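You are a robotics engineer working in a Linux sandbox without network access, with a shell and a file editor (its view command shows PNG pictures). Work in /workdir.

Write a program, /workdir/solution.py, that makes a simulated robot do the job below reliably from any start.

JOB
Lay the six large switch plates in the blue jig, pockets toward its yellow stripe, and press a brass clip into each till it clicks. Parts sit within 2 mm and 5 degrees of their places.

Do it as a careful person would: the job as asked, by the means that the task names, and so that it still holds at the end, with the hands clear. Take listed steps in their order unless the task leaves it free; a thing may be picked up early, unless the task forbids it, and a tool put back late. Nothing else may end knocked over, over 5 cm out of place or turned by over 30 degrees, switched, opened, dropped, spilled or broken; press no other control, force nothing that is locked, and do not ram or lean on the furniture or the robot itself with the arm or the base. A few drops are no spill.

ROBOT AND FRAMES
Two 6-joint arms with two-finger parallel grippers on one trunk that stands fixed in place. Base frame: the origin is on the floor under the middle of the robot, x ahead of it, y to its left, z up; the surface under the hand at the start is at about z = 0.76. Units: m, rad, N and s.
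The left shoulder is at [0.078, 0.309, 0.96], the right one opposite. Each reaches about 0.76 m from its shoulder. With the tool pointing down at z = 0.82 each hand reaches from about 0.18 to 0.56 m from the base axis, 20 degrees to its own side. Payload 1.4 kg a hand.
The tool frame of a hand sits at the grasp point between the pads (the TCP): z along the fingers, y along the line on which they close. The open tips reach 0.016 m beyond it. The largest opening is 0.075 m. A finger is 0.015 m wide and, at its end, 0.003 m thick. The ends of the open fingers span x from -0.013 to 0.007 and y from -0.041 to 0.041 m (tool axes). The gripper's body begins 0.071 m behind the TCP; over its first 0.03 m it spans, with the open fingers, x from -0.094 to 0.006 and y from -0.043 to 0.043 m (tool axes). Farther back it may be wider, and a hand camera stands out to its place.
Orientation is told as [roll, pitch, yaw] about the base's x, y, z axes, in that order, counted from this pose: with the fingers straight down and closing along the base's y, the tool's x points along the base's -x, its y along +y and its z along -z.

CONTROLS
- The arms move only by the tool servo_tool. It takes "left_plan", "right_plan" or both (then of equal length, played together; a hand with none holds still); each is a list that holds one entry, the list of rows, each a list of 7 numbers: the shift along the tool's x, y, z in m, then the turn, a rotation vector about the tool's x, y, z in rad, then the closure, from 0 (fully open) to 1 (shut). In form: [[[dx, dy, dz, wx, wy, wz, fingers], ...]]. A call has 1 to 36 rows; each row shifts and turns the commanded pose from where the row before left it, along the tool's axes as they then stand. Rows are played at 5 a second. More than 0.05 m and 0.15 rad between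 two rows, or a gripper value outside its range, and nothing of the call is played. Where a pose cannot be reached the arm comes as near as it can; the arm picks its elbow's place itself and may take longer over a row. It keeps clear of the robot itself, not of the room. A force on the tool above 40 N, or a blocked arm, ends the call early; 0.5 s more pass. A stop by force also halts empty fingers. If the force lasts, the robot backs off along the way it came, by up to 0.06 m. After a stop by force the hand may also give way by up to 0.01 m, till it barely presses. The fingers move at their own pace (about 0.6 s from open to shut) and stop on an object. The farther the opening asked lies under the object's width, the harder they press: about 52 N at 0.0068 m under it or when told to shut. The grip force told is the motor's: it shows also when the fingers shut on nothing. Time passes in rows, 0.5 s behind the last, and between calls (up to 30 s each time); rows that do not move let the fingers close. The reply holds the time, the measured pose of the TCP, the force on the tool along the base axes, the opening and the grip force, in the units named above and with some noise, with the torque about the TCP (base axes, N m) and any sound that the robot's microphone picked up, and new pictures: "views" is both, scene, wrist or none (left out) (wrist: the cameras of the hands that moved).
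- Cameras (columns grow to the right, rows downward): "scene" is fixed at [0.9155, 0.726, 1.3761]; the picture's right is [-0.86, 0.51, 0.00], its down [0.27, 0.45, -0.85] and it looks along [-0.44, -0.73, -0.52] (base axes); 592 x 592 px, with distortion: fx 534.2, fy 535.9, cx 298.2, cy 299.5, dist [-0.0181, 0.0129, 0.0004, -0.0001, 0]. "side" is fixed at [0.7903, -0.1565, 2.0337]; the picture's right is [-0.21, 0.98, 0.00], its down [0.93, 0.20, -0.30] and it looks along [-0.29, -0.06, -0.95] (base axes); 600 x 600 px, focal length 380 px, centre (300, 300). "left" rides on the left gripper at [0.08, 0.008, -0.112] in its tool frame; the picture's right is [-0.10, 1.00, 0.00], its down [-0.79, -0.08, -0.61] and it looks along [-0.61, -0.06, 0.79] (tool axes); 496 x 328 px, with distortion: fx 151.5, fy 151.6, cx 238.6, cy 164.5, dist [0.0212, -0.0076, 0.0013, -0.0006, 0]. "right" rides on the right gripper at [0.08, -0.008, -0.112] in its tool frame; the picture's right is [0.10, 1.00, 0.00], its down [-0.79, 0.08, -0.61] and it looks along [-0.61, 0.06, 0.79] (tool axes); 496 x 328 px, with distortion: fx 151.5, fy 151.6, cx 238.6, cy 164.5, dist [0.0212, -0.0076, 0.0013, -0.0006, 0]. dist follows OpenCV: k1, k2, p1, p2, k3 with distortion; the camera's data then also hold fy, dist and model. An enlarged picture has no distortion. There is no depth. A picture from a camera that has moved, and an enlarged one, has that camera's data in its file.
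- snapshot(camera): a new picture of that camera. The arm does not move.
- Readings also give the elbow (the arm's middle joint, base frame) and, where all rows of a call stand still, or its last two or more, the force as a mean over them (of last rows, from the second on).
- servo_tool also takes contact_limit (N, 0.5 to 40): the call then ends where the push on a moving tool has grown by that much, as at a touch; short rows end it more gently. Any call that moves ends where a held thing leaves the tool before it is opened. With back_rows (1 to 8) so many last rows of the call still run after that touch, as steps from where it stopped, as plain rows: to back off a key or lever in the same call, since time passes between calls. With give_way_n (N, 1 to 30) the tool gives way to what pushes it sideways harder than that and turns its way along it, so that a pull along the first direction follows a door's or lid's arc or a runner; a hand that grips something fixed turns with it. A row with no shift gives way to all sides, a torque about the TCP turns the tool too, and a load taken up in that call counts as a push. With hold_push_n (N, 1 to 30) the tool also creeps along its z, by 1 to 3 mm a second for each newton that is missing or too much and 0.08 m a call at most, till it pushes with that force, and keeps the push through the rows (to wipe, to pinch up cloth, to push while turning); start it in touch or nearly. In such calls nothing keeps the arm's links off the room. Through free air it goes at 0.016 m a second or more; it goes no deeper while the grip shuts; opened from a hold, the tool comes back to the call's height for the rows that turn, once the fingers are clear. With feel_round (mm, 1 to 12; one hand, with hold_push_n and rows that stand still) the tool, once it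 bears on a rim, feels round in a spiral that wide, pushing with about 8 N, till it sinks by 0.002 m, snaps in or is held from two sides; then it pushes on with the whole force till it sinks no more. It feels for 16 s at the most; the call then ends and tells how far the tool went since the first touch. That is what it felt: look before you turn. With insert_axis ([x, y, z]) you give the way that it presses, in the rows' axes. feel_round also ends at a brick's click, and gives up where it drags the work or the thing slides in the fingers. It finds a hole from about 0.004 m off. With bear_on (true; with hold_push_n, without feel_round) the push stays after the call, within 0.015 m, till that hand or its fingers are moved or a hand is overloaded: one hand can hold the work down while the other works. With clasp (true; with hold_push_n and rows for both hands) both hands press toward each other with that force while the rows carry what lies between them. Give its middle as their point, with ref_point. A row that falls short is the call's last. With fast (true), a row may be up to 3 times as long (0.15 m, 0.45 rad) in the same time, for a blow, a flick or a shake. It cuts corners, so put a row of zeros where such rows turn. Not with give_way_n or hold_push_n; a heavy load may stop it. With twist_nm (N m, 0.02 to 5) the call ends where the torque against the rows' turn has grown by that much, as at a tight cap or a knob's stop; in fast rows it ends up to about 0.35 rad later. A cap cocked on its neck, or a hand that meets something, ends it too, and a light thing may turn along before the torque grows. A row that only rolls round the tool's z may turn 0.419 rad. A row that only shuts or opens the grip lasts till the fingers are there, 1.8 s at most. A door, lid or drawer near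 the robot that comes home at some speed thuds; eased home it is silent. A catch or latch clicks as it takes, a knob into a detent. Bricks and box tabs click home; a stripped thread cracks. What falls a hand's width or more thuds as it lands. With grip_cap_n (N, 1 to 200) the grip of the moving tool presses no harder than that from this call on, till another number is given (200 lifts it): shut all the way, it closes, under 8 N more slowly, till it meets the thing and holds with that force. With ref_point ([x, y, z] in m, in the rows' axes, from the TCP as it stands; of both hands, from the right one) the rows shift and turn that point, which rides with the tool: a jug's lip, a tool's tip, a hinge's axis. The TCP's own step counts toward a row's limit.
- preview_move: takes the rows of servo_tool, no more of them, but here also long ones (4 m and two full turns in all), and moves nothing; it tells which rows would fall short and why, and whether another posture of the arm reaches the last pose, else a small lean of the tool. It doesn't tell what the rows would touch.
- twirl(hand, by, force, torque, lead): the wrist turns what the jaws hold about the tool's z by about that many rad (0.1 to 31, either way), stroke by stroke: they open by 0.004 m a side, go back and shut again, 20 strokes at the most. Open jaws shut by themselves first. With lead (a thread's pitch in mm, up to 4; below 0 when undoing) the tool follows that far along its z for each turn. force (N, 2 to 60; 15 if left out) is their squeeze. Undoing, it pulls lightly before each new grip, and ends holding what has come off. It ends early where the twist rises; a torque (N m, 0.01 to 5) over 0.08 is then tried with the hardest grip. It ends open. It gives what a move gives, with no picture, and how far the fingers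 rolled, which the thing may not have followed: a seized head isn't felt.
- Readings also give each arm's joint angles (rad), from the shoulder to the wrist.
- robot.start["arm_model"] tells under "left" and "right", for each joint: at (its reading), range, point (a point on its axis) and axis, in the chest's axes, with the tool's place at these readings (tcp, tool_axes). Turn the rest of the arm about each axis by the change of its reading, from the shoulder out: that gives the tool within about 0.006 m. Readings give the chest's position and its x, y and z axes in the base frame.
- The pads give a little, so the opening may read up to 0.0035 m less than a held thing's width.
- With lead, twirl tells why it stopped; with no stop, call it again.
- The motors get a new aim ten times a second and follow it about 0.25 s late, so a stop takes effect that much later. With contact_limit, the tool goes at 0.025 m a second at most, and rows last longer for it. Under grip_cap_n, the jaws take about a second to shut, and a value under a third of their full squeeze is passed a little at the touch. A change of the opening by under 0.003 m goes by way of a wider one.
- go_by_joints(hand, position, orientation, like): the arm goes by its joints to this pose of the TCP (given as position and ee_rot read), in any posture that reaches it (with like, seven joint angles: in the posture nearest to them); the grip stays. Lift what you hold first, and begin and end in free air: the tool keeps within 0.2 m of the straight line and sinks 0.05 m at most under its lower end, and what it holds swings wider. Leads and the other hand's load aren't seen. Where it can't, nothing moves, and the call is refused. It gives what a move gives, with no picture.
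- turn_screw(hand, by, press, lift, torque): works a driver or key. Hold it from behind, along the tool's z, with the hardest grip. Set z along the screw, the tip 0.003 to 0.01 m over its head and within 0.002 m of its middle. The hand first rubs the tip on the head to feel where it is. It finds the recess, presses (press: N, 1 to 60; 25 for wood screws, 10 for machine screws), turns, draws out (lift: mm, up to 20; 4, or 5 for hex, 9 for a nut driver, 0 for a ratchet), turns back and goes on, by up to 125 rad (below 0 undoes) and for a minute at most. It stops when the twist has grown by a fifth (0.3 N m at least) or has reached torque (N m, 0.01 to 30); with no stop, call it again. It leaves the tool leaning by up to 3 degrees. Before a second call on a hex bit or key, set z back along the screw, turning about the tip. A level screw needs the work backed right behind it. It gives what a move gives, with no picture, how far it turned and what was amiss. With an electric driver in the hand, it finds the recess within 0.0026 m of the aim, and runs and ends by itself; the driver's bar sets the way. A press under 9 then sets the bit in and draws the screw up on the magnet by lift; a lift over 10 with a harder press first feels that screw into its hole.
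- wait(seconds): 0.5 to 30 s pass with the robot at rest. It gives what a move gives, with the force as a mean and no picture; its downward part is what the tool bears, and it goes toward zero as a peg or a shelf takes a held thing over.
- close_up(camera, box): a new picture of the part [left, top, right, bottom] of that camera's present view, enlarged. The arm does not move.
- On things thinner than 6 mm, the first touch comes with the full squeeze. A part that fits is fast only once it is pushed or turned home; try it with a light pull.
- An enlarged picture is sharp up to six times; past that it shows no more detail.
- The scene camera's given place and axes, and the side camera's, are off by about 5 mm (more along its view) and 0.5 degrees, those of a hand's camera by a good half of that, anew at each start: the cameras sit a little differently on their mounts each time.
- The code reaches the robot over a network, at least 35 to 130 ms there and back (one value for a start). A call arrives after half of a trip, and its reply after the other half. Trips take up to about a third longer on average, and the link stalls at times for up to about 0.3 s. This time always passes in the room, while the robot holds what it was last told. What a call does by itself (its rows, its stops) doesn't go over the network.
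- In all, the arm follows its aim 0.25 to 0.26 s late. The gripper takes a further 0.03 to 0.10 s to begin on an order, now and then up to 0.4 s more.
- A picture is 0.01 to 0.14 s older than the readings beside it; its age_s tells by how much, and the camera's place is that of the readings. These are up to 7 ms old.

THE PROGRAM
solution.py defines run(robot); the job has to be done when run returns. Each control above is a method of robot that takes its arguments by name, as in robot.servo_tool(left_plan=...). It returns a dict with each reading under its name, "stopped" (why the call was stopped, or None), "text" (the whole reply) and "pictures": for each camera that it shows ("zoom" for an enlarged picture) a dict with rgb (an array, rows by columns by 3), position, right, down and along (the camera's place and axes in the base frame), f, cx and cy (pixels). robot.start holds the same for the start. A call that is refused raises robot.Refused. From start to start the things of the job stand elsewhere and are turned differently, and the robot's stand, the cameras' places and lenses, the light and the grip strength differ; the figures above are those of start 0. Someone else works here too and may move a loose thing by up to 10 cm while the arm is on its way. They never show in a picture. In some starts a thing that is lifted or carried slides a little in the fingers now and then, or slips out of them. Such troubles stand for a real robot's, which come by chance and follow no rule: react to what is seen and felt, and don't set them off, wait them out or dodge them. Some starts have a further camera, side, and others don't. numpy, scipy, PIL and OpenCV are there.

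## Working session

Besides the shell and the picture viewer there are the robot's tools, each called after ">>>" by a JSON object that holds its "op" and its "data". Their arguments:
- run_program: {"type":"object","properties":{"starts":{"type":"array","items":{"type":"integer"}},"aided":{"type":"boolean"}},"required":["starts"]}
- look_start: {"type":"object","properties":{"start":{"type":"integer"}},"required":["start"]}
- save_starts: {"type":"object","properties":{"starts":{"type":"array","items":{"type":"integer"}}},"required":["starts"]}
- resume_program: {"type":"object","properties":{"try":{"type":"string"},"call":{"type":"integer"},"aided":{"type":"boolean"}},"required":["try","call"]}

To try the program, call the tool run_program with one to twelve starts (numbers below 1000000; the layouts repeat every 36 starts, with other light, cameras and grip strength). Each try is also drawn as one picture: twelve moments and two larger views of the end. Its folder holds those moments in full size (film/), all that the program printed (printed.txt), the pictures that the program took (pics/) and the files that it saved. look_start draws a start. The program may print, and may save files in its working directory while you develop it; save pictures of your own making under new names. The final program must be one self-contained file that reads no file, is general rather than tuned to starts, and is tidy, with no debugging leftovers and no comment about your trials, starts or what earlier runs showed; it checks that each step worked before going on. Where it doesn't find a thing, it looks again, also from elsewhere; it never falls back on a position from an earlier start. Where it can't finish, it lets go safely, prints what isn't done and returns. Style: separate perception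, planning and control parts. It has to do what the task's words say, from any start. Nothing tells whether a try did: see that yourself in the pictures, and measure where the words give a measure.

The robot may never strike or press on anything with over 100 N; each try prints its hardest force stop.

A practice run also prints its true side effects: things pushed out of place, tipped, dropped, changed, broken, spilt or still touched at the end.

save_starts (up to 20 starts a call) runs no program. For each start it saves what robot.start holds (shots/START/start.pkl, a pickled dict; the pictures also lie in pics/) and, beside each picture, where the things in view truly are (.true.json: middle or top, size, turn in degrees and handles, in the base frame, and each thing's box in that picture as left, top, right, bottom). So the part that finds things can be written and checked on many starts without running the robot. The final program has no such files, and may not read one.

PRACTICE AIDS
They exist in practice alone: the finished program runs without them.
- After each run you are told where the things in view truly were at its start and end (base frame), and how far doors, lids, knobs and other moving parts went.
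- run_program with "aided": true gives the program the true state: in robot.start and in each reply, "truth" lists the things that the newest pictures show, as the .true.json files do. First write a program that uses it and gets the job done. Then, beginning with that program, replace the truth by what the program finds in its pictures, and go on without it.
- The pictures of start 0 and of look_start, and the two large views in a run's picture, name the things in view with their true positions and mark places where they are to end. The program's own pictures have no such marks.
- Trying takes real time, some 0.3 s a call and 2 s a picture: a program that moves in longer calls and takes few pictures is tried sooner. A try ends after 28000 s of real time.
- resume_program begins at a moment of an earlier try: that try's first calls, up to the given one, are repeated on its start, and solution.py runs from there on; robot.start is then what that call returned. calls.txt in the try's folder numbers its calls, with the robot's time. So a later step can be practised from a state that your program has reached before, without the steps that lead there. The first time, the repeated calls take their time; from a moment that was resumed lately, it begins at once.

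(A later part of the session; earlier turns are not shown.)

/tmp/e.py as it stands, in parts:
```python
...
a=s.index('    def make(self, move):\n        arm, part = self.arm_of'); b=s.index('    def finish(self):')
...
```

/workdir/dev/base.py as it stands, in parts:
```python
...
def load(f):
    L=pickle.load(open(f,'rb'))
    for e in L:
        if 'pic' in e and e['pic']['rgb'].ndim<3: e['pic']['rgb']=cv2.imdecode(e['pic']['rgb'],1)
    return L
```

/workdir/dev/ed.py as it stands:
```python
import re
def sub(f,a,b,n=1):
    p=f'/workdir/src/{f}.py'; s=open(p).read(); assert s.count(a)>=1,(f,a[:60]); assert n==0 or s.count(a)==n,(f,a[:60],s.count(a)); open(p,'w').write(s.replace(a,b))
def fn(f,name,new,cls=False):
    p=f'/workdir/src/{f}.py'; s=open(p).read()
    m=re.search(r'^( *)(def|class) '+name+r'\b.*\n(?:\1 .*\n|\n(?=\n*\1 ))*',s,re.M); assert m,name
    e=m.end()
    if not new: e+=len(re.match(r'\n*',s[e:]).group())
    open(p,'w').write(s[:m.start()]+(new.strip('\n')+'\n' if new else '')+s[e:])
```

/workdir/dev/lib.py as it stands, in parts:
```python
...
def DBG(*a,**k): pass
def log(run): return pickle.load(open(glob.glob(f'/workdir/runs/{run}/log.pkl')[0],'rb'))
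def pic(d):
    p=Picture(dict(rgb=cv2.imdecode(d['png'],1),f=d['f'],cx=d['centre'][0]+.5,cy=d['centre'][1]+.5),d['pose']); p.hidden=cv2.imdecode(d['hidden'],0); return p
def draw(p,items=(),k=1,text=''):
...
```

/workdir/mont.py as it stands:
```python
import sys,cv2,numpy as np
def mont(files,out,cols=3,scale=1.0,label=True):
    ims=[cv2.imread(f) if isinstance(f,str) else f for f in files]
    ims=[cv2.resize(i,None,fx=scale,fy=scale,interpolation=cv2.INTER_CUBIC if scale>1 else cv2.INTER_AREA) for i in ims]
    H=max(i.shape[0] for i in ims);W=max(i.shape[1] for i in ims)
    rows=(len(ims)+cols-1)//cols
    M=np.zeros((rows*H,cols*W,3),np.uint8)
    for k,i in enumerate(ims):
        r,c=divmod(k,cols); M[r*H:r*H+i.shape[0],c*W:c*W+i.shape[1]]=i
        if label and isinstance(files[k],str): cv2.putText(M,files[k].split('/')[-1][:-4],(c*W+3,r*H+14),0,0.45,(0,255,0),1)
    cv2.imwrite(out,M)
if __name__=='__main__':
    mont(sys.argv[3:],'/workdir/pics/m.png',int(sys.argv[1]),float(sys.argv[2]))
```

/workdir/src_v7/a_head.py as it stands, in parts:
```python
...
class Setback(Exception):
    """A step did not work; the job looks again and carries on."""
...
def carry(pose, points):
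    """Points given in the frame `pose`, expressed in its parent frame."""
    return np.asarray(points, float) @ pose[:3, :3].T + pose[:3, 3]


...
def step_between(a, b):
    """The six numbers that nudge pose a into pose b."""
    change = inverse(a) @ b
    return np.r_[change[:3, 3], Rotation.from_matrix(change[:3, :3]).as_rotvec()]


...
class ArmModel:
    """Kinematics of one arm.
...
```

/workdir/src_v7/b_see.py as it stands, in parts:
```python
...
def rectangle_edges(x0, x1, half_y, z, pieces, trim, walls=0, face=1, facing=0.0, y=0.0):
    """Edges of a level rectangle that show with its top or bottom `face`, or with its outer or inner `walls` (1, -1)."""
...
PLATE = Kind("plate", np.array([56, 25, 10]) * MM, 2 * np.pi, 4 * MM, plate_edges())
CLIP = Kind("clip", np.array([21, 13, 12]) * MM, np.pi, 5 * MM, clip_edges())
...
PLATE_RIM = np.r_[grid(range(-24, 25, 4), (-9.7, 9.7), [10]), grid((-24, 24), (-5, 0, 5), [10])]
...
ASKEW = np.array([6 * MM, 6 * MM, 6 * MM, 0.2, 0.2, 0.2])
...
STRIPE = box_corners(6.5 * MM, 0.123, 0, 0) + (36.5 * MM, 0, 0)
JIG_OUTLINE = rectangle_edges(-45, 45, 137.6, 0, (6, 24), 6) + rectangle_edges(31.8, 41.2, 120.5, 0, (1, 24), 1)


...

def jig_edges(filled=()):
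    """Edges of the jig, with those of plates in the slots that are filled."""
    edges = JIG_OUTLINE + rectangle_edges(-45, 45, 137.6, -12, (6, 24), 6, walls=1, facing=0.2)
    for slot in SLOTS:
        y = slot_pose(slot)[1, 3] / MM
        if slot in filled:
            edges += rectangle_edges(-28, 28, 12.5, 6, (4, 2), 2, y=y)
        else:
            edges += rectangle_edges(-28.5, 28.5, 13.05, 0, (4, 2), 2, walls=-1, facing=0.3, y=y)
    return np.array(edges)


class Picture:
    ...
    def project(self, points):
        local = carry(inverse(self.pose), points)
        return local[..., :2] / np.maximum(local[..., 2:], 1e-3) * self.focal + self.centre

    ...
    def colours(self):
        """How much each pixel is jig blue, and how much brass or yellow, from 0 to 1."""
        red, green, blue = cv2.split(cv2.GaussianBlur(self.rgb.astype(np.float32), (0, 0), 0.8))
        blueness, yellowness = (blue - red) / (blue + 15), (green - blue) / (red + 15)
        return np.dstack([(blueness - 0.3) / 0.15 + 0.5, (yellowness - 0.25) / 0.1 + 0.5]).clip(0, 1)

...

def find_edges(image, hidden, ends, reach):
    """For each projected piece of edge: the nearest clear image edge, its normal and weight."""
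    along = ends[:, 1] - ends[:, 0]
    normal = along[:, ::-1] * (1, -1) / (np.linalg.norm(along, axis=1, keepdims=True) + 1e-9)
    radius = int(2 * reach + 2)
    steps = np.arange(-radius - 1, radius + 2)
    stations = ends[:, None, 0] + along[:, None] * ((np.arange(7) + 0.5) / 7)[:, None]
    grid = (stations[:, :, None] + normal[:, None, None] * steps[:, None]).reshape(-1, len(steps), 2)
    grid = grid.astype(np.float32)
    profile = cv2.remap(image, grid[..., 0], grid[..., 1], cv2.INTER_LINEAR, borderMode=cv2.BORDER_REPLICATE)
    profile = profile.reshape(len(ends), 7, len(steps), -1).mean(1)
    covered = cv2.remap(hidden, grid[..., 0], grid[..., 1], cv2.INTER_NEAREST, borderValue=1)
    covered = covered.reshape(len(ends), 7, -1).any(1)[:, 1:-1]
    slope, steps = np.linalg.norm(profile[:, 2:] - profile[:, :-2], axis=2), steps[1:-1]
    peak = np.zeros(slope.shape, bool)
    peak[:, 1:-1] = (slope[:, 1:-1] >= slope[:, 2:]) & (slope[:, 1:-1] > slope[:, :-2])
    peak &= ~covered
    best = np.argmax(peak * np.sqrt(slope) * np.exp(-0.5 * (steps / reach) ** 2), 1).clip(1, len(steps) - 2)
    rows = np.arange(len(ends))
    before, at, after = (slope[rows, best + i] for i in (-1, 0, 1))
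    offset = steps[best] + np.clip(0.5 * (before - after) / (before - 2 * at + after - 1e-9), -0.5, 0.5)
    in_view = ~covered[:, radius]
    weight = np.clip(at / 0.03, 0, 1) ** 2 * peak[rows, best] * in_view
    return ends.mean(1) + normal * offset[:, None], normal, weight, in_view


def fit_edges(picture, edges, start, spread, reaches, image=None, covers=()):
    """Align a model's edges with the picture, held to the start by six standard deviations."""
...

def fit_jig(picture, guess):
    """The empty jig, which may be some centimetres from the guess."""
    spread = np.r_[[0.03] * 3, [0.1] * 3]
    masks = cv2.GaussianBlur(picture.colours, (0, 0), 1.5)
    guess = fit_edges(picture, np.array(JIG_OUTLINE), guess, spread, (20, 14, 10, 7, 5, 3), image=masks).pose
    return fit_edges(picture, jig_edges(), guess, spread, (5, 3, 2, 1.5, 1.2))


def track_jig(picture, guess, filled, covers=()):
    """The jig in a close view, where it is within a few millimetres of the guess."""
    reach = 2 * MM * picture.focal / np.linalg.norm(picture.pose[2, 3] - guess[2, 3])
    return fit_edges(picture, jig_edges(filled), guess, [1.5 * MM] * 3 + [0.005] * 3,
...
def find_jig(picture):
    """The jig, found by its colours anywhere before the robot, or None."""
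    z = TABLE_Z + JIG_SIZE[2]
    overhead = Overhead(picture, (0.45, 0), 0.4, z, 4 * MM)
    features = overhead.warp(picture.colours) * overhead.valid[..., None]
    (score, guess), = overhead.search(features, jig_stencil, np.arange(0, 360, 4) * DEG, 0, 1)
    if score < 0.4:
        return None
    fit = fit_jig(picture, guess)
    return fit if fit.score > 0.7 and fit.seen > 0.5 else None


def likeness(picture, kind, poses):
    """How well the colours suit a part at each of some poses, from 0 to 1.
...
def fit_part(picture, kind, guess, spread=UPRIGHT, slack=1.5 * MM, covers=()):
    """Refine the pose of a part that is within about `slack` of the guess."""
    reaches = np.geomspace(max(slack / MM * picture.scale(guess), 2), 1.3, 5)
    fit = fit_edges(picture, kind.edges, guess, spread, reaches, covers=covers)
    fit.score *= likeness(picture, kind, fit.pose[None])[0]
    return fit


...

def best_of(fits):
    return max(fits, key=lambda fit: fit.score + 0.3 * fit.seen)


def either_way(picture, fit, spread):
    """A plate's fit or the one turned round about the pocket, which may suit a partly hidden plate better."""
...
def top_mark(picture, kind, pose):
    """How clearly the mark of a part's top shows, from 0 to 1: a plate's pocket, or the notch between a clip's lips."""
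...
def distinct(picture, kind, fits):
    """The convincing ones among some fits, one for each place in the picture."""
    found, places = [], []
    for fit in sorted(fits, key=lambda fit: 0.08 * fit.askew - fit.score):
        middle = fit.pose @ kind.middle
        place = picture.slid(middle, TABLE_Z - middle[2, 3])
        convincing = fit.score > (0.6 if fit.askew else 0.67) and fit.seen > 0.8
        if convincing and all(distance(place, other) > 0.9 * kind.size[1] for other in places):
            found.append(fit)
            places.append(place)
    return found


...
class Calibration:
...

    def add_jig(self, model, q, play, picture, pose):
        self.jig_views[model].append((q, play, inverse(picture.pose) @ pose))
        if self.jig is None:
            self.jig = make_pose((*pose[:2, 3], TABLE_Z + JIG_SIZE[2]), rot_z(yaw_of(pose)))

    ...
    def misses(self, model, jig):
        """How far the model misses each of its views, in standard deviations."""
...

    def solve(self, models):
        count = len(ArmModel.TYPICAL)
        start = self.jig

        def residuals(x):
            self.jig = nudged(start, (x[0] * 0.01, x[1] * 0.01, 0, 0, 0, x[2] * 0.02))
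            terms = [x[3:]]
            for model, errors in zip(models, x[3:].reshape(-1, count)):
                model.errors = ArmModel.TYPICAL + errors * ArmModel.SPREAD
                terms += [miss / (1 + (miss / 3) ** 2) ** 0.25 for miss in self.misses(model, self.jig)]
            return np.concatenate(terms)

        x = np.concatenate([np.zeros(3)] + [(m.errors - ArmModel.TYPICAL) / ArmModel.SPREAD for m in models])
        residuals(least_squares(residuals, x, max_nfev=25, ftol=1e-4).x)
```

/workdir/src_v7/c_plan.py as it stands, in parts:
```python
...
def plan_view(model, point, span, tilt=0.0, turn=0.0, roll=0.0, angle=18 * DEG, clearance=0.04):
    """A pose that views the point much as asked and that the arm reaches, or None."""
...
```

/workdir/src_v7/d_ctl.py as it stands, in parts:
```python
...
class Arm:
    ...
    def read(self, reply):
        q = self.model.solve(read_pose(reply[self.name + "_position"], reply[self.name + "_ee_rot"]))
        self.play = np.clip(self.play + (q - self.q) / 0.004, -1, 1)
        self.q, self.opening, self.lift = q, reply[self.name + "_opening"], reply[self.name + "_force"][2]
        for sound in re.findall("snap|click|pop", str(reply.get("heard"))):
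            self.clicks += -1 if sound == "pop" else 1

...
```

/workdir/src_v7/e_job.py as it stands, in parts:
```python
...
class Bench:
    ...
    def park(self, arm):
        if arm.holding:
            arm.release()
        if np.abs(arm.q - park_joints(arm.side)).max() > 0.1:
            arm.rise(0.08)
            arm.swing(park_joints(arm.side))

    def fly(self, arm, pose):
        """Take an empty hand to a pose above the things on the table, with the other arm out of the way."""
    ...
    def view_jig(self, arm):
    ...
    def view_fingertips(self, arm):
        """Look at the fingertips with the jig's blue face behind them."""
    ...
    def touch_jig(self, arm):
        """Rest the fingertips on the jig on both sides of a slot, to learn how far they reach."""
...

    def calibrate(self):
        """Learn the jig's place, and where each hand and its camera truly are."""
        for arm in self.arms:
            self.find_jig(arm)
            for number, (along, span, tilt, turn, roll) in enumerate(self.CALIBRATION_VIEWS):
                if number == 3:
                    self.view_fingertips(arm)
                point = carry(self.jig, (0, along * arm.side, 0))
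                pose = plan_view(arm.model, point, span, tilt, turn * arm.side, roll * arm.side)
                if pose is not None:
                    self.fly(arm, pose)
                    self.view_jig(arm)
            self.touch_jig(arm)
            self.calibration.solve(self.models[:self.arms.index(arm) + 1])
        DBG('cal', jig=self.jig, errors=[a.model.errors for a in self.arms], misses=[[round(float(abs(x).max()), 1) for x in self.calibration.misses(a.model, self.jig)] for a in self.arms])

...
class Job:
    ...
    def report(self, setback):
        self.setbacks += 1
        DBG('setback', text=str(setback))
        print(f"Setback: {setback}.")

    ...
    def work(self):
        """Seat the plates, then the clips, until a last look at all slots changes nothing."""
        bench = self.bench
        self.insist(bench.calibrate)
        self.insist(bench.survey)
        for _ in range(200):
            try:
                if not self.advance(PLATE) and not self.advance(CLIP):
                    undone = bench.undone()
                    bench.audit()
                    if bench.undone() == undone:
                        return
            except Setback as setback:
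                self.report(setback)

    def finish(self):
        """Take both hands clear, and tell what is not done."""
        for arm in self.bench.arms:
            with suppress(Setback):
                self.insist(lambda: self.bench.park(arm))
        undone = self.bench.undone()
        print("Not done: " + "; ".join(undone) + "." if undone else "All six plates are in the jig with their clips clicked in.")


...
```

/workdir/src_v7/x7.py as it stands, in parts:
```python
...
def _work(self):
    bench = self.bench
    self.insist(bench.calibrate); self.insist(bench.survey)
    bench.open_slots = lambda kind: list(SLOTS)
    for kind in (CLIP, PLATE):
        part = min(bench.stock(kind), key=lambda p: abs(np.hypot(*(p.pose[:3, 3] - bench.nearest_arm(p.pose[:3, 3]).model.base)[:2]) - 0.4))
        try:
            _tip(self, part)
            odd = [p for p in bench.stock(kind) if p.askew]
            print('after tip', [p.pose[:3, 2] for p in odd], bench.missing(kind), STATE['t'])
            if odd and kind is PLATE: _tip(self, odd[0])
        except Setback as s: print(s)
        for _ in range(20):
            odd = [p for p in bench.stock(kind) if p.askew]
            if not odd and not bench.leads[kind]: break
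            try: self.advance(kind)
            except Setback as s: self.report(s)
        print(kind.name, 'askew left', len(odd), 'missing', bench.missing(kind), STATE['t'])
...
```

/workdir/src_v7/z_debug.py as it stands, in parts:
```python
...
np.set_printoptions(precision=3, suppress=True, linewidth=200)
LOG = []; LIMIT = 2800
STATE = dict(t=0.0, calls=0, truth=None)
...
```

```bash
cd /workdir; cat > /tmp/e3.py <<'EOF'
exec(open('/workdir/dev/ed.py').read())
sub('b_see','''JIG_OUTLINE = rectangle_edges(-45, 45, 137.6, 0, (6, 24), 6) + rectangle_edges(31.8, 41.2, 120.5, 0, (1, 24), 1)
''','')
sub('b_see','''def jig_edges(filled=()):
    """Edges of the jig, with those of plates in the slots that are filled."""
    edges = JIG_OUTLINE + rectangle_edges(-45, 45, 137.6, -12, (6, 24), 6, walls=1, facing=0.2)
''','''def jig_outline(z, **showing):
    return rectangle_edges(-45, 45, 137.6, z, (6, 24), 6, **showing)


def jig_edges(filled=()):
    """Edges of the jig, with those of plates in the slots that are filled."""
    edges = jig_outline(0) + jig_outline(-12, walls=1, facing=0.2) + rectangle_edges(31.8, 41.2, 120.5, 0, (1, 24), 1)
''')
fn('b_see','fit_jig','''
def fit_jig(picture, guess):
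    """The empty jig, which may be some centimetres from the guess; its walls may look blue or merely dark."""
    wide, narrow = np.repeat((0.03, 0.1), 3), np.repeat((0.005, 0.015), 3)
    patch = cv2.GaussianBlur(cv2.morphologyEx(picture.colours.max(2), cv2.MORPH_CLOSE, np.ones((7, 7))), (0, 0), 1.5)
    outlines = jig_outline(0), jig_outline(0, walls=-1) + jig_outline(-12, walls=1)
    guesses = [fit_edges(picture, np.array(outline), guess, spread, (20, 14, 10, 7, 5, 3), image=patch).pose
               for outline in outlines for spread in (wide, narrow)]
    fit = best_of(fit_edges(picture, jig_edges(), pose, wide, (5, 3, 2, 1.5, 1.2)) for pose in guesses)
    return best_of([fit, fit_edges(picture, jig_edges(), fit.pose, wide, (8, 5, 3, 2, 1.5, 1.2))])
''')
fn('b_see','best_of','')
sub('b_see','''def find_edges(''','''def best_of(fits):
    return max(fits, key=lambda fit: fit.score + 0.3 * fit.seen)


def find_edges(''')
sub('b_see',"fit.score > 0.7 and fit.seen > 0.5","fit.score > 0.75 and fit.seen > 0.5")
sub('b_see','''    def add_jig(self, model, q''','''    def forget(self, model):
        model.errors = ArmModel.TYPICAL.copy()
        for views in (self.jig_views, self.tip_views, self.touch_views):
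            views[model].clear()

    def add_jig(self, model, q''')
sub('b_see','''    def solve(self, models):
        count''','''    def agrees(self, model):
        """Strike off the views of the jig that the model misses by far; tell whether enough are left."""
        views = self.jig_views[model]
        views[:] = [view for view, miss in zip(views, self.misses(model, self.jig)) if np.abs(miss).max() < 12]
        return len(views) >= 6

    def solve(self, models):
        count''')
fn('e_job','calibrate','''
    def circle_jig(self, arm, views, aside=0.0):
        for along, span, tilt, turn, roll in views:
            point = carry(self.jig, (0, along * arm.side, 0))
            pose = plan_view(arm.model, point, span, tilt, turn * arm.side + aside, roll * arm.side)
            if pose is not None:
                self.fly(arm, pose)
                self.view_jig(arm)

    def calibrate(self, arm):
        """Learn the jig's place, and where a hand and its camera truly are."""
        self.calibration.forget(arm.model)
        self.find_jig(arm)
        self.circle_jig(arm, self.CALIBRATION_VIEWS[:3])
        self.view_fingertips(arm)
        self.circle_jig(arm, self.CALIBRATION_VIEWS[3:])
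        if not self.calibration.agrees(arm.model):
            self.circle_jig(arm, self.CALIBRATION_VIEWS, 0.25)
        if not self.calibration.agrees(arm.model):
            raise Setback(f"the {arm.name} camera's views of the jig do not agree")
        self.touch_jig(arm)
        self.calibration.solve(self.models[:self.arms.index(arm) + 1])
        DBG('cal' if arm.side < 0 else 'cal0', jig=self.jig, errors=[a.model.errors for a in self.arms], misses=[[round(float(abs(x).max()), 1) for x in self.calibration.misses(a.model, self.jig)] for a in self.arms])
''')
fn('e_job','insist','''
    def insist(self, step, *arguments):
        for _ in range(2):
            try:
                return step(*arguments)
            except Setback as setback:
                self.report(setback)
        return step(*arguments)
''')
sub('e_job','''        self.insist(bench.calibrate)
''','''        for arm in bench.arms:
            self.insist(bench.calibrate, arm)
''')
sub('e_job','self.insist(lambda: self.bench.park(arm))','self.insist(self.bench.park, arm)')
sub('x7','self.insist(bench.calibrate); self.insist(bench.survey)','[self.insist(bench.calibrate, a) for a in bench.arms]; self.insist(bench.survey)')
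EOF
python3 /tmp/e3.py; grep -n "JIG_OUTLINE" src/*.py; cat > /tmp/t15.py <<'EOF'
exec(open('/workdir/dev/lib.py').read())
import multiprocessing as mp,time
cv2.setNumThreads(1)
A=pickle.load(open('/tmp/jigs.pkl','rb')); R0=pickle.load(open('/tmp/r13.pkl','rb')); R1=pickle.load(open('/tmp/r14.pkl','rb'))
def one(i):
    run,tag,call,d,fit,J=A[i]; p=pic(d)
    f=find_jig(p) if tag=='findjig' else fit_jig(p,R0[i][5])
    return (f.score if f else 0),max(R0[i][2]+R1[i][2]),(step_between(fit['pose'],f.pose) if f and fit and fit['score']>0.85 else np.zeros(6))
with mp.Pool(2) as P: R=P.map(one,range(len(A)),8)
S=np.array([r[:2] for r in R]); print((S[:,0]<0.8).sum(),(S[:,0]==0).sum(),(S[:,0]<S[:,1]-0.04).sum()); D=np.abs([r[2] for r in R])*1e3; print(np.percentile(D,[50,90,99,100],axis=0))
EOF
OMP_NUM_THREADS=1 python3 /tmp/t15.py
```

```text
4 0 3
[[ 0.01   0.011  0.014  0.225  0.405  0.091]
 [ 0.053  0.069  0.088  1.275  2.933  0.642]
 [ 2.408  1.056  4.761 14.366 64.347 11.174]
 [ 6.547  4.329  8.366 48.958 98.783 18.651]]
```

```bash
cd /workdir; cat > /tmp/t16.py <<'EOF'
exec(open('/workdir/dev/lib.py').read())
for run,a,b in (('024_start75',300,320),('024_start33',300,352),('024_start58',219,232)):
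    print(run)
    for e in log(run):
        if e['tag']=='examine' and a<=e['call']<=b: print(' ',e['call'],e['point'][:2],e['close'],e['askew'],[(f['pose'][:3,3].round(3).tolist(),f['score']) for f in e['fits'] if f['kind']=='plate'])
EOF
python3 /tmp/t16.py
```

```text
024_start75
  311 [ 0.48  -0.143] False plate [([0.505, -0.135, 0.759], False), ([0.636, -0.181, 0.762], True)]
  313 [ 0.636 -0.181] True plate []
  315 [ 0.636 -0.181] False plate []
  317 [ 0.636 -0.181] False plate []
  319 [ 0.505 -0.135] True None [([0.504, -0.134, 0.758], False)]
024_start33
  305 [ 0.487 -0.044] True plate []
  307 [ 0.487 -0.044] True plate []
  309 [ 0.487 -0.044] False plate []
  311 [ 0.487 -0.044] False plate []
  313 [ 0.562 -0.044] False plate []
  316 [0.487 0.031] False plate []
  319 [ 0.412 -0.044] False plate []
  321 [ 0.487 -0.119] False plate []
  323 [ 0.39  -0.098] False plate []
  326 [0.389 0.002] False plate [([0.386, 0.106, 0.771], True)]
  328 [0.386 0.106] True plate [([0.389, 0.108, 0.772], True), ([0.383, 0.133, 0.774], True)]
  343 [0.303 0.193] False plate [([0.316, 0.181, 0.763], False)]
  345 [0.383 0.133] True plate []
  347 [0.383 0.133] True plate []
  349 [0.383 0.133] False plate []
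  351 [0.383 0.133] False plate []
024_start58
  222 [ 0.415 -0.109] False plate [([0.456, -0.167, 0.768], True)]
  224 [ 0.456 -0.167] True plate []
  226 [ 0.456 -0.167] True plate [([0.5, -0.206, 0.771], True)]
  228 [ 0.456 -0.167] False plate [([0.511, -0.213, 0.76], False)]
  230 [ 0.456 -0.167] False plate [([0.51, -0.213, 0.76], False)]
  232 [ 0.51  -0.213] True None [([0.51, -0.215, 0.759], False)]
```

```bash
cd /workdir; OMP_NUM_THREADS=1 timeout 570 python3 dev/det5.py plate 1 024_start75 024_start33 024_start58 024_start34 024_start66
```

```text
41 6 time 6.9136608402903486 7.748104572296143
```

View /workdir/pics/m.png

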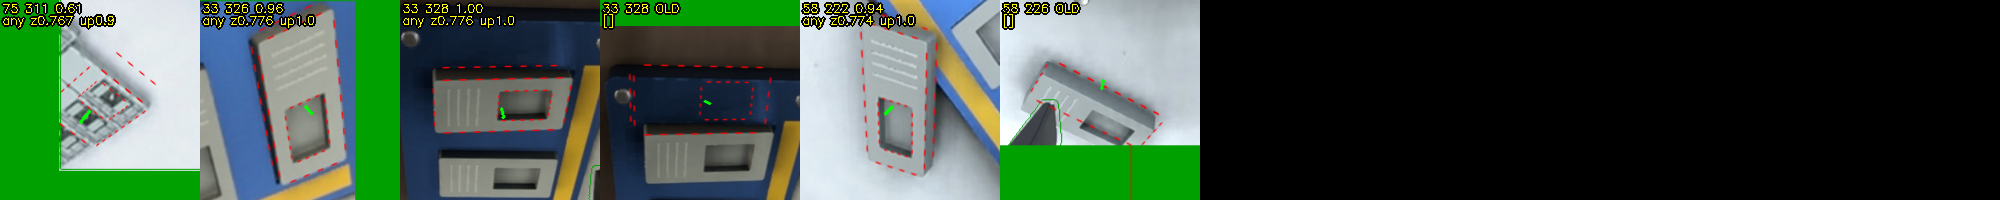

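```bash
cd /workdir; cat > /tmp/t17.py <<'EOF'
exec(open('/workdir/dev/lib.py').read())
L=log('024_start33')
e=[e for e in L if e['tag']=='examine' and e['call']==328][0]; p=pic(e['picture'])
for f in e['fits']:
    P=f['pose']; ff=fit_part(p,PLATE,P,ASKEW); print(P[:3],likeness(p,PLATE,P[None]),top_mark(p,PLATE,P),ff.score,ff.seen)
    px=p.project(carry(P,PLATE_RIM)).astype(int); print(p.rgb[px[:,1],px[:,0]][::4],p.hidden[px[:,1],px[:,0]].mean())
cv2.imwrite('pics/m.png',draw(p,[(PLATE.edges,f['pose']) for f in e['fits']],2))
EOF
python3 /tmp/t17.py
```

```text
[[ 0.998 -0.014  0.062  0.389]
 [ 0.012  1.     0.026  0.108]
 [-0.062 -0.025  0.998  0.772]] [1.] 1.0 0.98 1.0
[[111 114 105]
 [118 122 111]
 [120 124 113]
 [123 124 115]
 [123 127 116]
 [124 127 118]
 [132 133 123]
 [107 110 101]] 0.0
[[ 0.97   0.001  0.243  0.383]
 [-0.089  0.932  0.352  0.133]
 [-0.226 -0.363  0.904  0.774]] [0.941] 0.6176581382751465 0.6093479168598724 1.0
[[39 42 46]
 [25 24 20]
 [26 23 19]
 [23 22 18]
 [20 21 19]
 [17 19 19]
 [14 18 19]
 [14 28 47]] 0.0
```

View /workdir/pics/m.png

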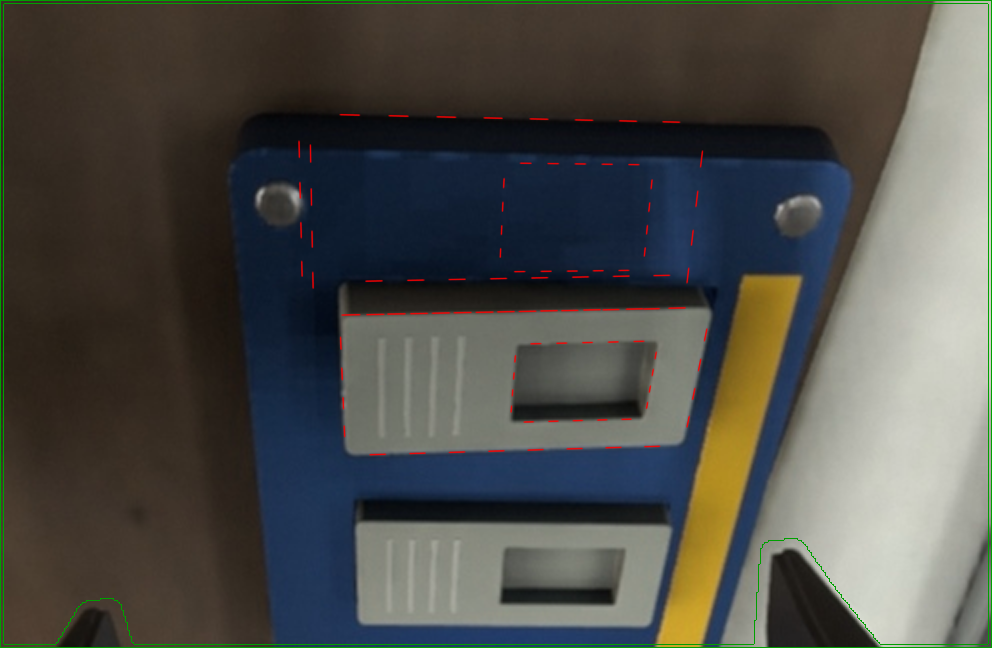

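```bash
cd /workdir; cat > /tmp/e4.py <<'EOF'
exec(open('/workdir/dev/ed.py').read())
sub('b_see','fit.score > (0.6 if fit.askew else 0.67)','fit.score > (0.6 if fit.askew and kind is CLIP else 0.67)')
EOF
python3 /tmp/e4.py; sed -i 's/LIMIT = 2800/LIMIT = 3600/' src/z_debug.py; python3 build.py x5 x6
```

```text
(no output)
```

>>> {"op": "run_program", "data": {"starts": [38,34,20,23,26,28,29,31]}}

```text
start 38: the program ran to its end; ended at 1940 s after 773 calls; force stops 0; side effects: none; picture: runs/025_start38/film.png
truly, at the start (base frame, m): large switch plate middle [0.554, -0.145, 0.765], turned -128.0 degrees; large switch plate middle [0.481, -0.341, 0.765], turned 20.0 degrees; large switch plate middle [0.576, -0.392, 0.765], turned -147.0 degrees; large switch plate middle [0.634, -0.205, 0.765], turned -123.0 degrees; large switch plate middle [0.524, -0.479, 0.765], turned -125.0 degrees; large switch plate middle [0.531, -0.236, 0.765], turned 52.0 degrees; brass contact clip middle [0.51, -0.08, 0.766], turned -23.0 degrees; brass contact clip middle [0.553, 0.333, 0.766], turned -25.0 degrees; brass contact clip middle [0.54, 0.17, 0.766], turned 167.0 degrees; brass contact clip middle [0.504, -0.026, 0.766], turned 87.0 degrees; brass contact clip middle [0.664, 0.167, 0.766], turned -122.0 degrees; brass contact clip middle [0.714, 0.104, 0.766], turned -10.0 degrees; contact clip middle [0.56, -0.058, 0.765], turned 129.0 degrees; contact clip middle [0.566, -0.046, 0.765], turned 108.0 degrees; contact clip middle [0.577, -0.06, 0.765], turned 106.0 degrees; contact clip middle [0.563, -0.03, 0.765], turned -134.0 degrees
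truly, at the end (base frame, m): large switch plate middle [0.445, 0.005, 0.773], turned 0.0 degrees; large switch plate middle [0.445, -0.205, 0.773], turned 0.0 degrees; large switch plate middle [0.445, -0.037, 0.773], turned 0.0 degrees; large switch plate middle [0.445, -0.079, 0.773], turned 0.0 degrees; large switch plate middle [0.445, -0.163, 0.773], turned 0.0 degrees; large switch plate middle [0.445, -0.121, 0.773], turned 0.0 degrees; brass contact clip middle [0.454, -0.205, 0.779], turned 0.0 degrees; brass contact clip middle [0.454, -0.037, 0.779], turned 0.0 degrees; brass contact clip middle [0.455, -0.079, 0.779], turned -180.0 degrees; brass contact clip middle [0.455, -0.163, 0.779], turned 0.0 degrees; brass contact clip middle [0.454, -0.121, 0.779], turned 179.0 degrees; brass contact clip middle [0.455, 0.005, 0.779], turned 0.0 degrees
Setback: dropped on purpose.
Setback: the plate is not under the hand.
Setback: a plate is no longer where it was.
Setback: dropped on purpose.
Setback: a plate is no longer where it was.
Setback: the clip does not sit in its seat.
Setback: dropped on purpose.
Setback: dropped on purpose.
All six plates are in the jig with their clips clicked in.
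t 1940 calls 773 cpu 360

start 34: the program ran to its end; ended at 2058 s after 822 calls; force stops 0; side effects: none; picture: runs/025_start34/film.png
truly, at the start (base frame, m): large switch plate middle [0.662, -0.351, 0.765], turned 24.0 degrees; large switch plate middle [0.489, -0.168, 0.765], turned 13.0 degrees; large switch plate middle [0.537, -0.436, 0.765], turned -170.0 degrees; large switch plate middle [0.523, -0.003, 0.765], turned 154.0 degrees; large switch plate middle [0.569, -0.23, 0.765], turned 78.0 degrees; large switch plate middle [0.506, -0.349, 0.765], turned 78.0 degrees; brass contact clip middle [0.638, 0.352, 0.766], turned -72.0 degrees; brass contact clip middle [0.448, 0.269, 0.766], turned 133.0 degrees; brass contact clip middle [0.582, 0.235, 0.766], turned -56.0 degrees; brass contact clip middle [0.527, 0.226, 0.766], turned 79.0 degrees; brass contact clip middle [0.588, 0.359, 0.766], turned -150.0 degrees; brass contact clip middle [0.566, 0.409, 0.766], turned 19.0 degrees; microfibre cloth middle [0.358, -0.738, 0.763]; press lever middle [0.616, -0.67, 1.047], turned to -0.0 degrees (shut 0.0, open 95.0)
truly, at the end (base frame, m): large switch plate middle [0.445, -0.055, 0.773], turned 0.0 degrees; large switch plate middle [0.445, 0.029, 0.773], turned 0.0 degrees; large switch plate middle [0.445, -0.013, 0.773], turned 0.0 degrees; large switch plate middle [0.445, 0.113, 0.773], turned 0.0 degrees; large switch plate middle [0.445, 0.155, 0.773], turned 0.0 degrees; large switch plate middle [0.445, 0.071, 0.773], turned 0.0 degrees; brass contact clip middle [0.455, 0.071, 0.779], turned -179.0 degrees; brass contact clip middle [0.455, 0.155, 0.779], turned -179.0 degrees; brass contact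 clip middle [0.455, -0.013, 0.779], turned 0.0 degrees; brass contact clip middle [0.454, 0.113, 0.779], turned 0.0 degrees; brass contact clip middle [0.455, 0.029, 0.779], turned 180.0 degrees; brass contact clip middle [0.454, -0.055, 0.779], turned 180.0 degrees; microfibre cloth middle [0.358, -0.738, 0.763]; press lever middle [0.616, -0.67, 1.047], turned to -0.0 degrees (shut 0.0, open 95.0)
truly, parts that move: press lever turns from 0 (shut) to 95 (open) degrees: -0 at the start, -0 to -0 on the way, -0 at the end; press ram slides from 0 (shut) to 62 (open) mm: -0 at the start, -0 to -0 on the way, -0 at the end; probe arm turns from -48 (shut) to 0 (open) degrees: -48 at the start, -48 to -48 on the way, -48 at the end
Setback: the plate is not under the hand.
Setback: dropped on purpose.
Setback: dropped on purpose.
Setback: a plate is no longer where it was.
Setback: the clip does not sit in its seat.
Setback: dropped on purpose.
Setback: the clip is not under the hand.
Setback: dropped on purpose.
All six plates are in the jig with their clips clicked in.
t 2058 calls 822 cpu 333

start 20: the program ran to its end; ended at 1911 s after 774 calls; force stops 0; side effects: none; picture: runs/025_start20/film.png
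truly, at the start (base frame, m): large switch plate middle [0.497, -0.235, 0.765], turned 8.0 degrees; large switch plate middle [0.435, -0.325, 0.765], turned 14.0 degrees; large switch plate middle [0.57, -0.351, 0.765], turned -177.0 degrees; large switch plate middle [0.459, -0.41, 0.765], turned 165.0 degrees; large switch plate middle [0.597, -0.515, 0.765], turned 140.0 degrees; large switch plate middle [0.558, -0.439, 0.765], turned -25.0 degrees; brass contact clip middle [0.309, 0.282, 0.766], turned 158.0 degrees; brass contact clip middle [0.445, 0.287, 0.766], turned 49.0 degrees; brass contact clip middle [0.466, 0.209, 0.766], turned -148.0 degrees; brass contact clip middle [0.507, 0.325, 0.766], turned 72.0 degrees; brass contact clip middle [0.44, 0.095, 0.766], turned 3.0 degrees; brass contact clip middle [0.593, 0.114, 0.766], turned -162.0 degrees; steel clip dish middle [0.53, 0.025, 0.765], turned 94.0 degrees; moulded switch plate middle [0.649, 0.096, 0.762], turned -56.0 degrees; moulded switch plate middle [0.666, 0.083, 0.767], turned -96.0 degrees; moulded switch plate middle [0.664, 0.031, 0.767], turned -148.0 degrees
truly, at the end (base frame, m): large switch plate middle [0.395, -0.029, 0.773], turned 0.0 degrees; large switch plate middle [0.395, -0.113, 0.773], turned 0.0 degrees; large switch plate middle [0.395, -0.155, 0.773], turned 0.0 degrees; large switch plate middle [0.395, 0.013, 0.773], turned 0.0 degrees; large switch plate middle [0.395, -0.071, 0.773], turned 0.0 degrees; large switch plate middle [0.395, 0.055, 0.773], turned 0.0 degrees; brass contact clip middle [0.404, 0.055, 0.779], turned 180.0 degrees; brass contact clip middle [0.404, -0.113, 0.779], turned 0.0 degrees; brass contact clip middle [0.404,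 0.013, 0.779], turned 180.0 degrees; brass contact clip middle [0.405, -0.155, 0.779], turned 0.0 degrees; brass contact clip middle [0.405, -0.071, 0.779], turned 0.0 degrees; brass contact clip middle [0.404, -0.029, 0.779], turned 180.0 degrees; press lever middle [0.566, -0.771, 1.047], turned to -0.0 degrees (shut 0.0, open 95.0); microfibre cloth middle [0.308, -0.838, 0.763]
truly, parts that move: press lever turns from 0 (shut) to 95 (open) degrees: -0 at the start, -0 to -0 on the way, -0 at the end; pliers handle turns from 0 (shut) to 17 (open) degrees: 0 at the start, 0 to 0 on the way, 0 at the end
Setback: dropped on purpose.
Setback: dropped on purpose.
Setback: the clip does not sit in its seat.
Setback: the clip is not under the hand.
Setback: the clip is not under the hand.
Setback: the fingers did not close on the clip.
Setback: dropped on purpose.
Setback: dropped on purpose.
All six plates are in the jig with their clips clicked in.
t 1911 calls 774 cpu 285

start 23: the program ran to its end; ended at 1582 s after 703 calls; force stops 0; side effects: none; picture: runs/025_start23/film.png
truly, at the start (base frame, m): large switch plate middle [0.524, -0.292, 0.765], turned 124.0 degrees; large switch plate middle [0.437, -0.148, 0.765], turned 19.0 degrees; large switch plate middle [0.558, -0.22, 0.765], turned 0.0 degrees; large switch plate middle [0.623, -0.372, 0.765], turned -161.0 degrees; large switch plate middle [0.542, -0.063, 0.765], turned -57.0 degrees; large switch plate middle [0.527, -0.377, 0.765], turned 24.0 degrees; brass contact clip middle [0.637, 0.336, 0.766], turned -169.0 degrees; brass contact clip middle [0.466, 0.401, 0.766], turned 80.0 degrees; brass contact clip middle [0.482, 0.254, 0.766], turned 68.0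 degrees; brass contact clip middle [0.504, 0.034, 0.766], turned -142.0 degrees; brass contact clip middle [0.595, -0.006, 0.766], turned 42.0 degrees; brass contact clip middle [0.597, 0.301, 0.766], turned -109.0 degrees; contact clip middle [0.513, 0.12, 0.765], turned -134.0 degrees; contact clip middle [0.51, 0.092, 0.765], turned 129.0 degrees; contact clip middle [0.516, 0.104, 0.765], turned 108.0 degrees; contact clip middle [0.522, 0.136, 0.765], turned -161.0 degrees
truly, at the end (base frame, m): large switch plate middle [0.395, -0.013, 0.773], turned 0.0 degrees; large switch plate middle [0.395, -0.055, 0.773], turned 0.0 degrees; large switch plate middle [0.395, 0.155, 0.773], turned 0.0 degrees; large switch plate middle [0.395, 0.113, 0.773], turned 0.0 degrees; large switch plate middle [0.395, 0.071, 0.773], turned 0.0 degrees; large switch plate middle [0.395, 0.029, 0.773], turned 0.0 degrees; brass contact clip middle [0.405, -0.013, 0.779], turned 180.0 degrees; brass contact clip middle [0.404, 0.155, 0.779], turned 0.0 degrees; brass contact clip middle [0.404, 0.113, 0.779], turned 0.0 degrees; brass contact clip middle [0.404, 0.029, 0.779], turned 0.0 degrees; brass contact clip middle [0.404, -0.055, 0.779], turned 0.0 degrees; brass contact clip middle [0.405, 0.071, 0.779], turned 0.0 degrees; microfibre cloth middle [0.307, -0.738, 0.763]; press lever middle [0.566, -0.671, 1.047], turned to -0.0 degrees (shut 0.0, open 95.0)
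truly, parts that move: press lever turns from 0 (shut) to 95 (open) degrees: -0 at the start, -0 to -0 on the way, -0 at the end; press ram slides from 0 (shut) to 62 (open) mm: -0 at the start, -0 to -0 on the way, -0 at the end; probe arm turns from -48 (shut) to 0 (open) degrees: -48 at the start, -48 to -48 on the way, -48 at the end
Setback: dropped on purpose.
Setback: dropped on purpose.
Setback: the fingers do not get down beside the plate.
Setback: the plate does not go into its seat.
Setback: dropped on purpose.
Setback: dropped on purpose.
All six plates are in the jig with their clips clicked in.
t 1582 calls 703 cpu 215

start 26: the program ran to its end; ended at 2899 s after 961 calls; force stops 0; side effects: none; picture: runs/025_start26/film.png
truly, at the start (base frame, m): large switch plate middle [0.486, -0.057, 0.765], turned -96.0 degrees; large switch plate middle [0.436, -0.27, 0.765], turned 7.0 degrees; large switch plate middle [0.6, -0.455, 0.765], turned -169.0 degrees; large switch plate middle [0.537, -0.11, 0.765], turned 87.0 degrees; large switch plate middle [0.507, -0.192, 0.765], turned -22.0 degrees; large switch plate middle [0.567, -0.325, 0.765], turned -57.0 degrees; brass contact clip middle [0.468, 0.32, 0.766], turned 173.0 degrees; brass contact clip middle [0.453, 0.193, 0.766], turned -143.0 degrees; brass contact clip middle [0.504, 0.216, 0.766], turned 106.0 degrees; brass contact clip middle [0.45, 0.357, 0.766], turned -9.0 degrees; brass contact clip middle [0.57, 0.263, 0.766], turned -140.0 degrees; brass contact clip middle [0.489, 0.4, 0.766], turned -112.0 degrees; steel clip dish middle [0.53, 0.075, 0.765], turned 94.0 degrees; moulded switch plate middle [0.649, 0.145, 0.762], turned -56.0 degrees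; moulded switch plate middle [0.666, 0.132, 0.767], turned -96.0 degrees; moulded switch plate middle [0.653, -0.057, 0.762], turned -63.0 degrees
truly, at the end (base frame, m): large switch plate middle [0.395, 0.021, 0.773], turned 0.0 degrees; large switch plate middle [0.395, -0.105, 0.773], turned 0.0 degrees; large switch plate middle [0.589, -0.462, 0.765], turned -158.0 degrees; large switch plate middle [0.395, 0.063, 0.773], turned 0.0 degrees; large switch plate middle [0.395, -0.021, 0.773], turned 0.0 degrees; large switch plate middle [0.395, -0.063, 0.773], turned 0.0 degrees; brass contact clip middle [0.404, -0.105, 0.779], turned 180.0 degrees; brass contact clip middle [0.405, -0.021, 0.779], turned -180.0 degrees; brass contact clip middle [0.405, -0.063, 0.779], turned -180.0 degrees; brass contact clip middle [0.405, 0.063, 0.779], turned 0.0 degrees; brass contact clip middle [0.57, 0.263, 0.766], turned -140.0 degrees; brass contact clip middle [0.405, 0.021, 0.779], turned -179.0 degrees; press lever middle [0.566, -0.721, 1.047], turned to -0.0 degrees (shut 0.0, open 95.0); microfibre cloth middle [0.307, -0.788, 0.763]
truly, parts that move: press lever turns from 0 (shut) to 95 (open) degrees: -0 at the start, -0 to -0 on the way, -0 at the end; press ram slides from 0 (shut) to 62 (open) mm: -0 at the start, -0 to -0 on the way, -0 at the end; probe arm turns from -48 (shut) to 0 (open) degrees: -48 at the start, -48 to -48 on the way, -48 at the end; pliers handle turns from 0 (shut) to 17 (open) degrees: 0 at the start, 0 to 0 on the way, 0 at the end
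Setback: the fingers do not get down beside the plate.
Setback: the right arm stopped: out of reach.
Setback: the plate is not under the hand.
Setback: the fingers do not get down beside the plate.
Setback: the fingers do not get down beside the plate.
Setback: the fingers do not get down beside the plate.
Setback: the fingers do not get down beside the plate.
Setback: the fingers do not get down beside the plate.
Setback: the fingers do not get down beside the plate.
Setback: a plate is no longer where it was.
Setback: the clip does not sit in its seat.
Setback: a clip is no longer where it was.
Setback: the fingers do not get down beside the clip.
Setback: dropped on purpose.
Setback: dropped on purpose.
Setback: the clip is not under the hand.
Not done: slot 6 lacks its plate; slot 6 lacks its clip.
t 2899 calls 961 cpu 900

start 28: the program ran to its end; ended at 2005 s after 810 calls; force stops 0; side effects: none; picture: runs/025_start28/film.png
truly, at the start (base frame, m): large switch plate middle [0.518, -0.219, 0.765], turned 12.0 degrees; large switch plate middle [0.433, -0.322, 0.765], turned 18.0 degrees; large switch plate middle [0.562, -0.118, 0.765], turned -60.0 degrees; large switch plate middle [0.551, -0.416, 0.765], turned -166.0 degrees; large switch plate middle [0.474, -0.461, 0.765], turned 27.0 degrees; large switch plate middle [0.534, -0.318, 0.765], turned -55.0 degrees; brass contact clip middle [0.546, 0.153, 0.766], turned 179.0 degrees; brass contact clip middle [0.315, 0.06, 0.766], turned -45.0 degrees; brass contact clip middle [0.455, -0.007, 0.766], turned 75.0 degrees; brass contact clip middle [0.457, -0.142, 0.766], turned -141.0 degrees; brass contact clip middle [0.507, 0.21, 0.766], turned -53.0 degrees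; brass contact clip middle [0.492, 0.127, 0.766], turned -4.0 degrees; steel clip dish middle [0.53, 0.025, 0.765], turned 94.0 degrees; assembled switch plate middle [0.63, -0.27, 0.762], turned 85.0 degrees; assembled switch plate middle [0.624, -0.308, 0.762], turned 84.0 degrees; assembled switch plate middle [0.639, -0.233, 0.762], turned 85.0 degrees
truly, at the end (base frame, m): large switch plate middle [0.395, -0.029, 0.773], turned 0.0 degrees; large switch plate middle [0.395, -0.113, 0.773], turned 0.0 degrees; large switch plate middle [0.395, 0.055, 0.773], turned 0.0 degrees; large switch plate middle [0.395, -0.155, 0.773], turned 0.0 degrees; large switch plate middle [0.395, -0.071, 0.773], turned 0.0 degrees; large switch plate middle [0.395, 0.013, 0.773], turned 0.0 degrees; brass contact clip middle [0.404, -0.071, 0.779], turned 179.0 degrees; brass contact clip middle [0.405, -0.113, 0.779], turned 179.0 degrees; brass contact clip middle [0.404, -0.029, 0.779], turned 0.0 degrees; brass contact clip middle [0.404, -0.155, 0.779], turned 179.0 degrees; brass contact clip middle [0.405, 0.055, 0.779], turned 0.0 degrees; brass contact clip middle [0.405, 0.013, 0.779], turned 179.0 degrees; press lever middle [0.566, -0.771, 1.047], turned to -0.0 degrees (shut 0.0, open 95.0); microfibre cloth middle [0.307, -0.838, 0.763]
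truly, parts that move: press lever turns from 0 (shut) to 95 (open) degrees: -0 at the start, -0 to -0 on the way, -0 at the end; pliers handle turns from 0 (shut) to 17 (open) degrees: 0 at the start, 0 to 0 on the way, 0 at the end
Setback: dropped on purpose.
Setback: dropped on purpose.
Setback: the clip does not sit in its seat.
Setback: dropped on purpose.
Setback: the fingers did not close on the clip.
Setback: the clip does not stand free on the table.
Setback: dropped on purpose.
Setback: the clip does not stand free on the table.
Setback: the fingers did not close on the clip.
Setback: the fingers do not get down beside the clip.
Setback: the fingers did not close on the clip.
Setback: the left arm stopped: stopped in row 3 (left hand): the held thing left the tool; the commanded pose is now the measured one.
All six plates are in the jig with their clips clicked in.
t 2005 calls 810 cpu 284

start 29: the program ran to its end; ended at 1341 s after 597 calls; force stops 0; side effects: none; picture: runs/025_start29/film.png
truly, at the start (base frame, m): large switch plate middle [0.464, 0.052, 0.765], turned 71.0 degrees; large switch plate middle [0.441, -0.129, 0.765], turned 13.0 degrees; large switch plate middle [0.543, -0.384, 0.765], turned 145.0 degrees; large switch plate middle [0.53, 0.011, 0.765], turned -118.0 degrees; large switch plate middle [0.487, -0.203, 0.765], turned -134.0 degrees; large switch plate middle [0.506, -0.103, 0.765], turned -100.0 degrees; brass contact clip middle [0.667, 0.384, 0.766], turned 14.0 degrees; brass contact clip middle [0.518, 0.323, 0.766], turned -20.0 degrees; brass contact clip middle [0.535, 0.386, 0.766], turned 74.0 degrees; brass contact clip middle [0.47, 0.41, 0.766], turned -38.0 degrees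; brass contact clip middle [0.575, 0.302, 0.766], turned 41.0 degrees; brass contact clip middle [0.471, 0.327, 0.766], turned 172.0 degrees; press lever middle [0.566, -0.621, 1.047], turned to -0.0 degrees (shut 0.0, open 95.0); microfibre cloth middle [0.307, -0.688, 0.763]; press ram middle [0.63, -0.664, 0.96], slid to -0.0 (shut 0.0, open 0.062); assembled switch plate middle [0.624, -0.158, 0.762], turned 84.0 degrees
truly, at the end (base frame, m): large switch plate middle [0.395, 0.163, 0.773], turned 0.0 degrees; large switch plate middle [0.395, 0.037, 0.773], turned 0.0 degrees; large switch plate middle [0.395, -0.005, 0.773], turned 0.0 degrees; large switch plate middle [0.395, 0.205, 0.773], turned 0.0 degrees; large switch plate middle [0.395, 0.121, 0.773], turned 0.0 degrees; large switch plate middle [0.395, 0.079, 0.773], turned 0.0 degrees; brass contact clip middle [0.404, 0.079, 0.779], turned -180.0 degrees; brass contact clip middle [0.405, 0.037, 0.779], turned 1.0 degrees; brass contact clip middle [0.404, 0.121, 0.779], turned -180.0 degrees; brass contact clip middle [0.405, 0.205, 0.779], turned 0.0 degrees; brass contact clip middle [0.405, -0.005, 0.779], turned 1.0 degrees; brass contact clip middle [0.404, 0.163, 0.779], turned -179.0 degrees; microfibre cloth middle [0.307, -0.688, 0.763]; press lever middle [0.566, -0.621, 1.047], turned to -0.0 degrees (shut 0.0, open 95.0); press ram middle [0.63, -0.664, 0.96], slid to -0.0 (shut 0.0, open 0.062)
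truly, parts that move: press lever turns from 0 (shut) to 95 (open) degrees: -0 at the start, -0 to -0 on the way, -0 at the end; press ram slides from 0 (shut) to 62 (open) mm: -0 at the start, -0 to -0 on the way, -0 at the end; probe arm turns from -48 (shut) to 0 (open) degrees: -48 at the start, -48 to -48 on the way, -48 at the end
Setback: dropped on purpose.
Setback: dropped on purpose.
Setback: dropped on purpose.
Setback: dropped on purpose.
All six plates are in the jig with their clips clicked in.
t 1341 calls 597 cpu 176

start 31: the program ran to its end; ended at 2258 s after 910 calls; force stops 0; side effects: none; picture: runs/025_start31/film.png
truly, at the start (base frame, m): large switch plate middle [0.517, 0.033, 0.765], turned -119.0 degrees; large switch plate middle [0.439, -0.219, 0.765], turned 14.0 degrees; large switch plate middle [0.463, -0.304, 0.765], turned 59.0 degrees; large switch plate middle [0.614, -0.224, 0.765], turned -78.0 degrees; large switch plate middle [0.564, -0.107, 0.765], turned -140.0 degrees; large switch plate middle [0.603, -0.311, 0.765], turned -150.0 degrees; brass contact clip middle [0.657, 0.435, 0.766], turned -40.0 degrees; brass contact clip middle [0.372, 0.27, 0.766], turned -180.0 degrees; brass contact clip middle [0.445, 0.412, 0.766], turned 0.0 degrees; brass contact clip middle [0.443, -0.092, 0.766], turned 60.0 degrees; brass contact clip middle [0.602, -0.049, 0.766], turned 93.0 degrees; brass contact clip middle [0.551, 0.401, 0.766], turned -13.0 degrees; contact clip middle [0.513, 0.17, 0.765], turned -134.0 degrees; contact clip middle [0.522, 0.186, 0.765], turned -161.0 degrees; contact clip middle [0.516, 0.154, 0.765], turned 108.0 degrees; contact clip middle [0.51, 0.142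, 0.765], turned 129.0 degrees
truly, at the end (base frame, m): large switch plate middle [0.395, 0.205, 0.773], turned 0.0 degrees; large switch plate middle [0.395, -0.005, 0.773], turned 0.0 degrees; large switch plate middle [0.395, 0.037, 0.773], turned 0.0 degrees; large switch plate middle [0.395, 0.163, 0.773], turned 0.0 degrees; large switch plate middle [0.395, 0.121, 0.773], turned 0.0 degrees; large switch plate middle [0.395, 0.079, 0.773], turned 0.0 degrees; brass contact clip middle [0.404, 0.079, 0.779], turned 0.0 degrees; brass contact clip middle [0.404, 0.163, 0.779], turned -179.0 degrees; brass contact clip middle [0.404, 0.205, 0.779], turned 1.0 degrees; brass contact clip middle [0.405, -0.005, 0.779], turned 0.0 degrees; brass contact clip middle [0.404, 0.037, 0.779], turned -180.0 degrees; brass contact clip middle [0.404, 0.121, 0.779], turned 1.0 degrees; microfibre cloth middle [0.307, -0.688, 0.763]; press lever middle [0.566, -0.621, 1.047], turned to -0.0 degrees (shut 0.0, open 95.0); press ram middle [0.63, -0.664, 0.96], slid to -0.0 (shut 0.0, open 0.062)
truly, parts that move: press lever turns from 0 (shut) to 95 (open) degrees: -0 at the start, -0 to -0 on the way, -0 at the end; press ram slides from 0 (shut) to 62 (open) mm: -0 at the start, -0 to -0 on the way, -0 at the end; probe arm turns from -48 (shut) to 0 (open) degrees: -48 at the start, -48 to -48 on the way, -48 at the end
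Setback: the plate does not sit in its seat.
Setback: dropped on purpose.
Setback: dropped on purpose.
Setback: the plate does not sit in its seat.
Setback: dropped on purpose.
Setback: dropped on purpose.
Setback: the clip is not under the hand.
All six plates are in the jig with their clips clicked in.
t 2258 calls 910 cpu 491
```

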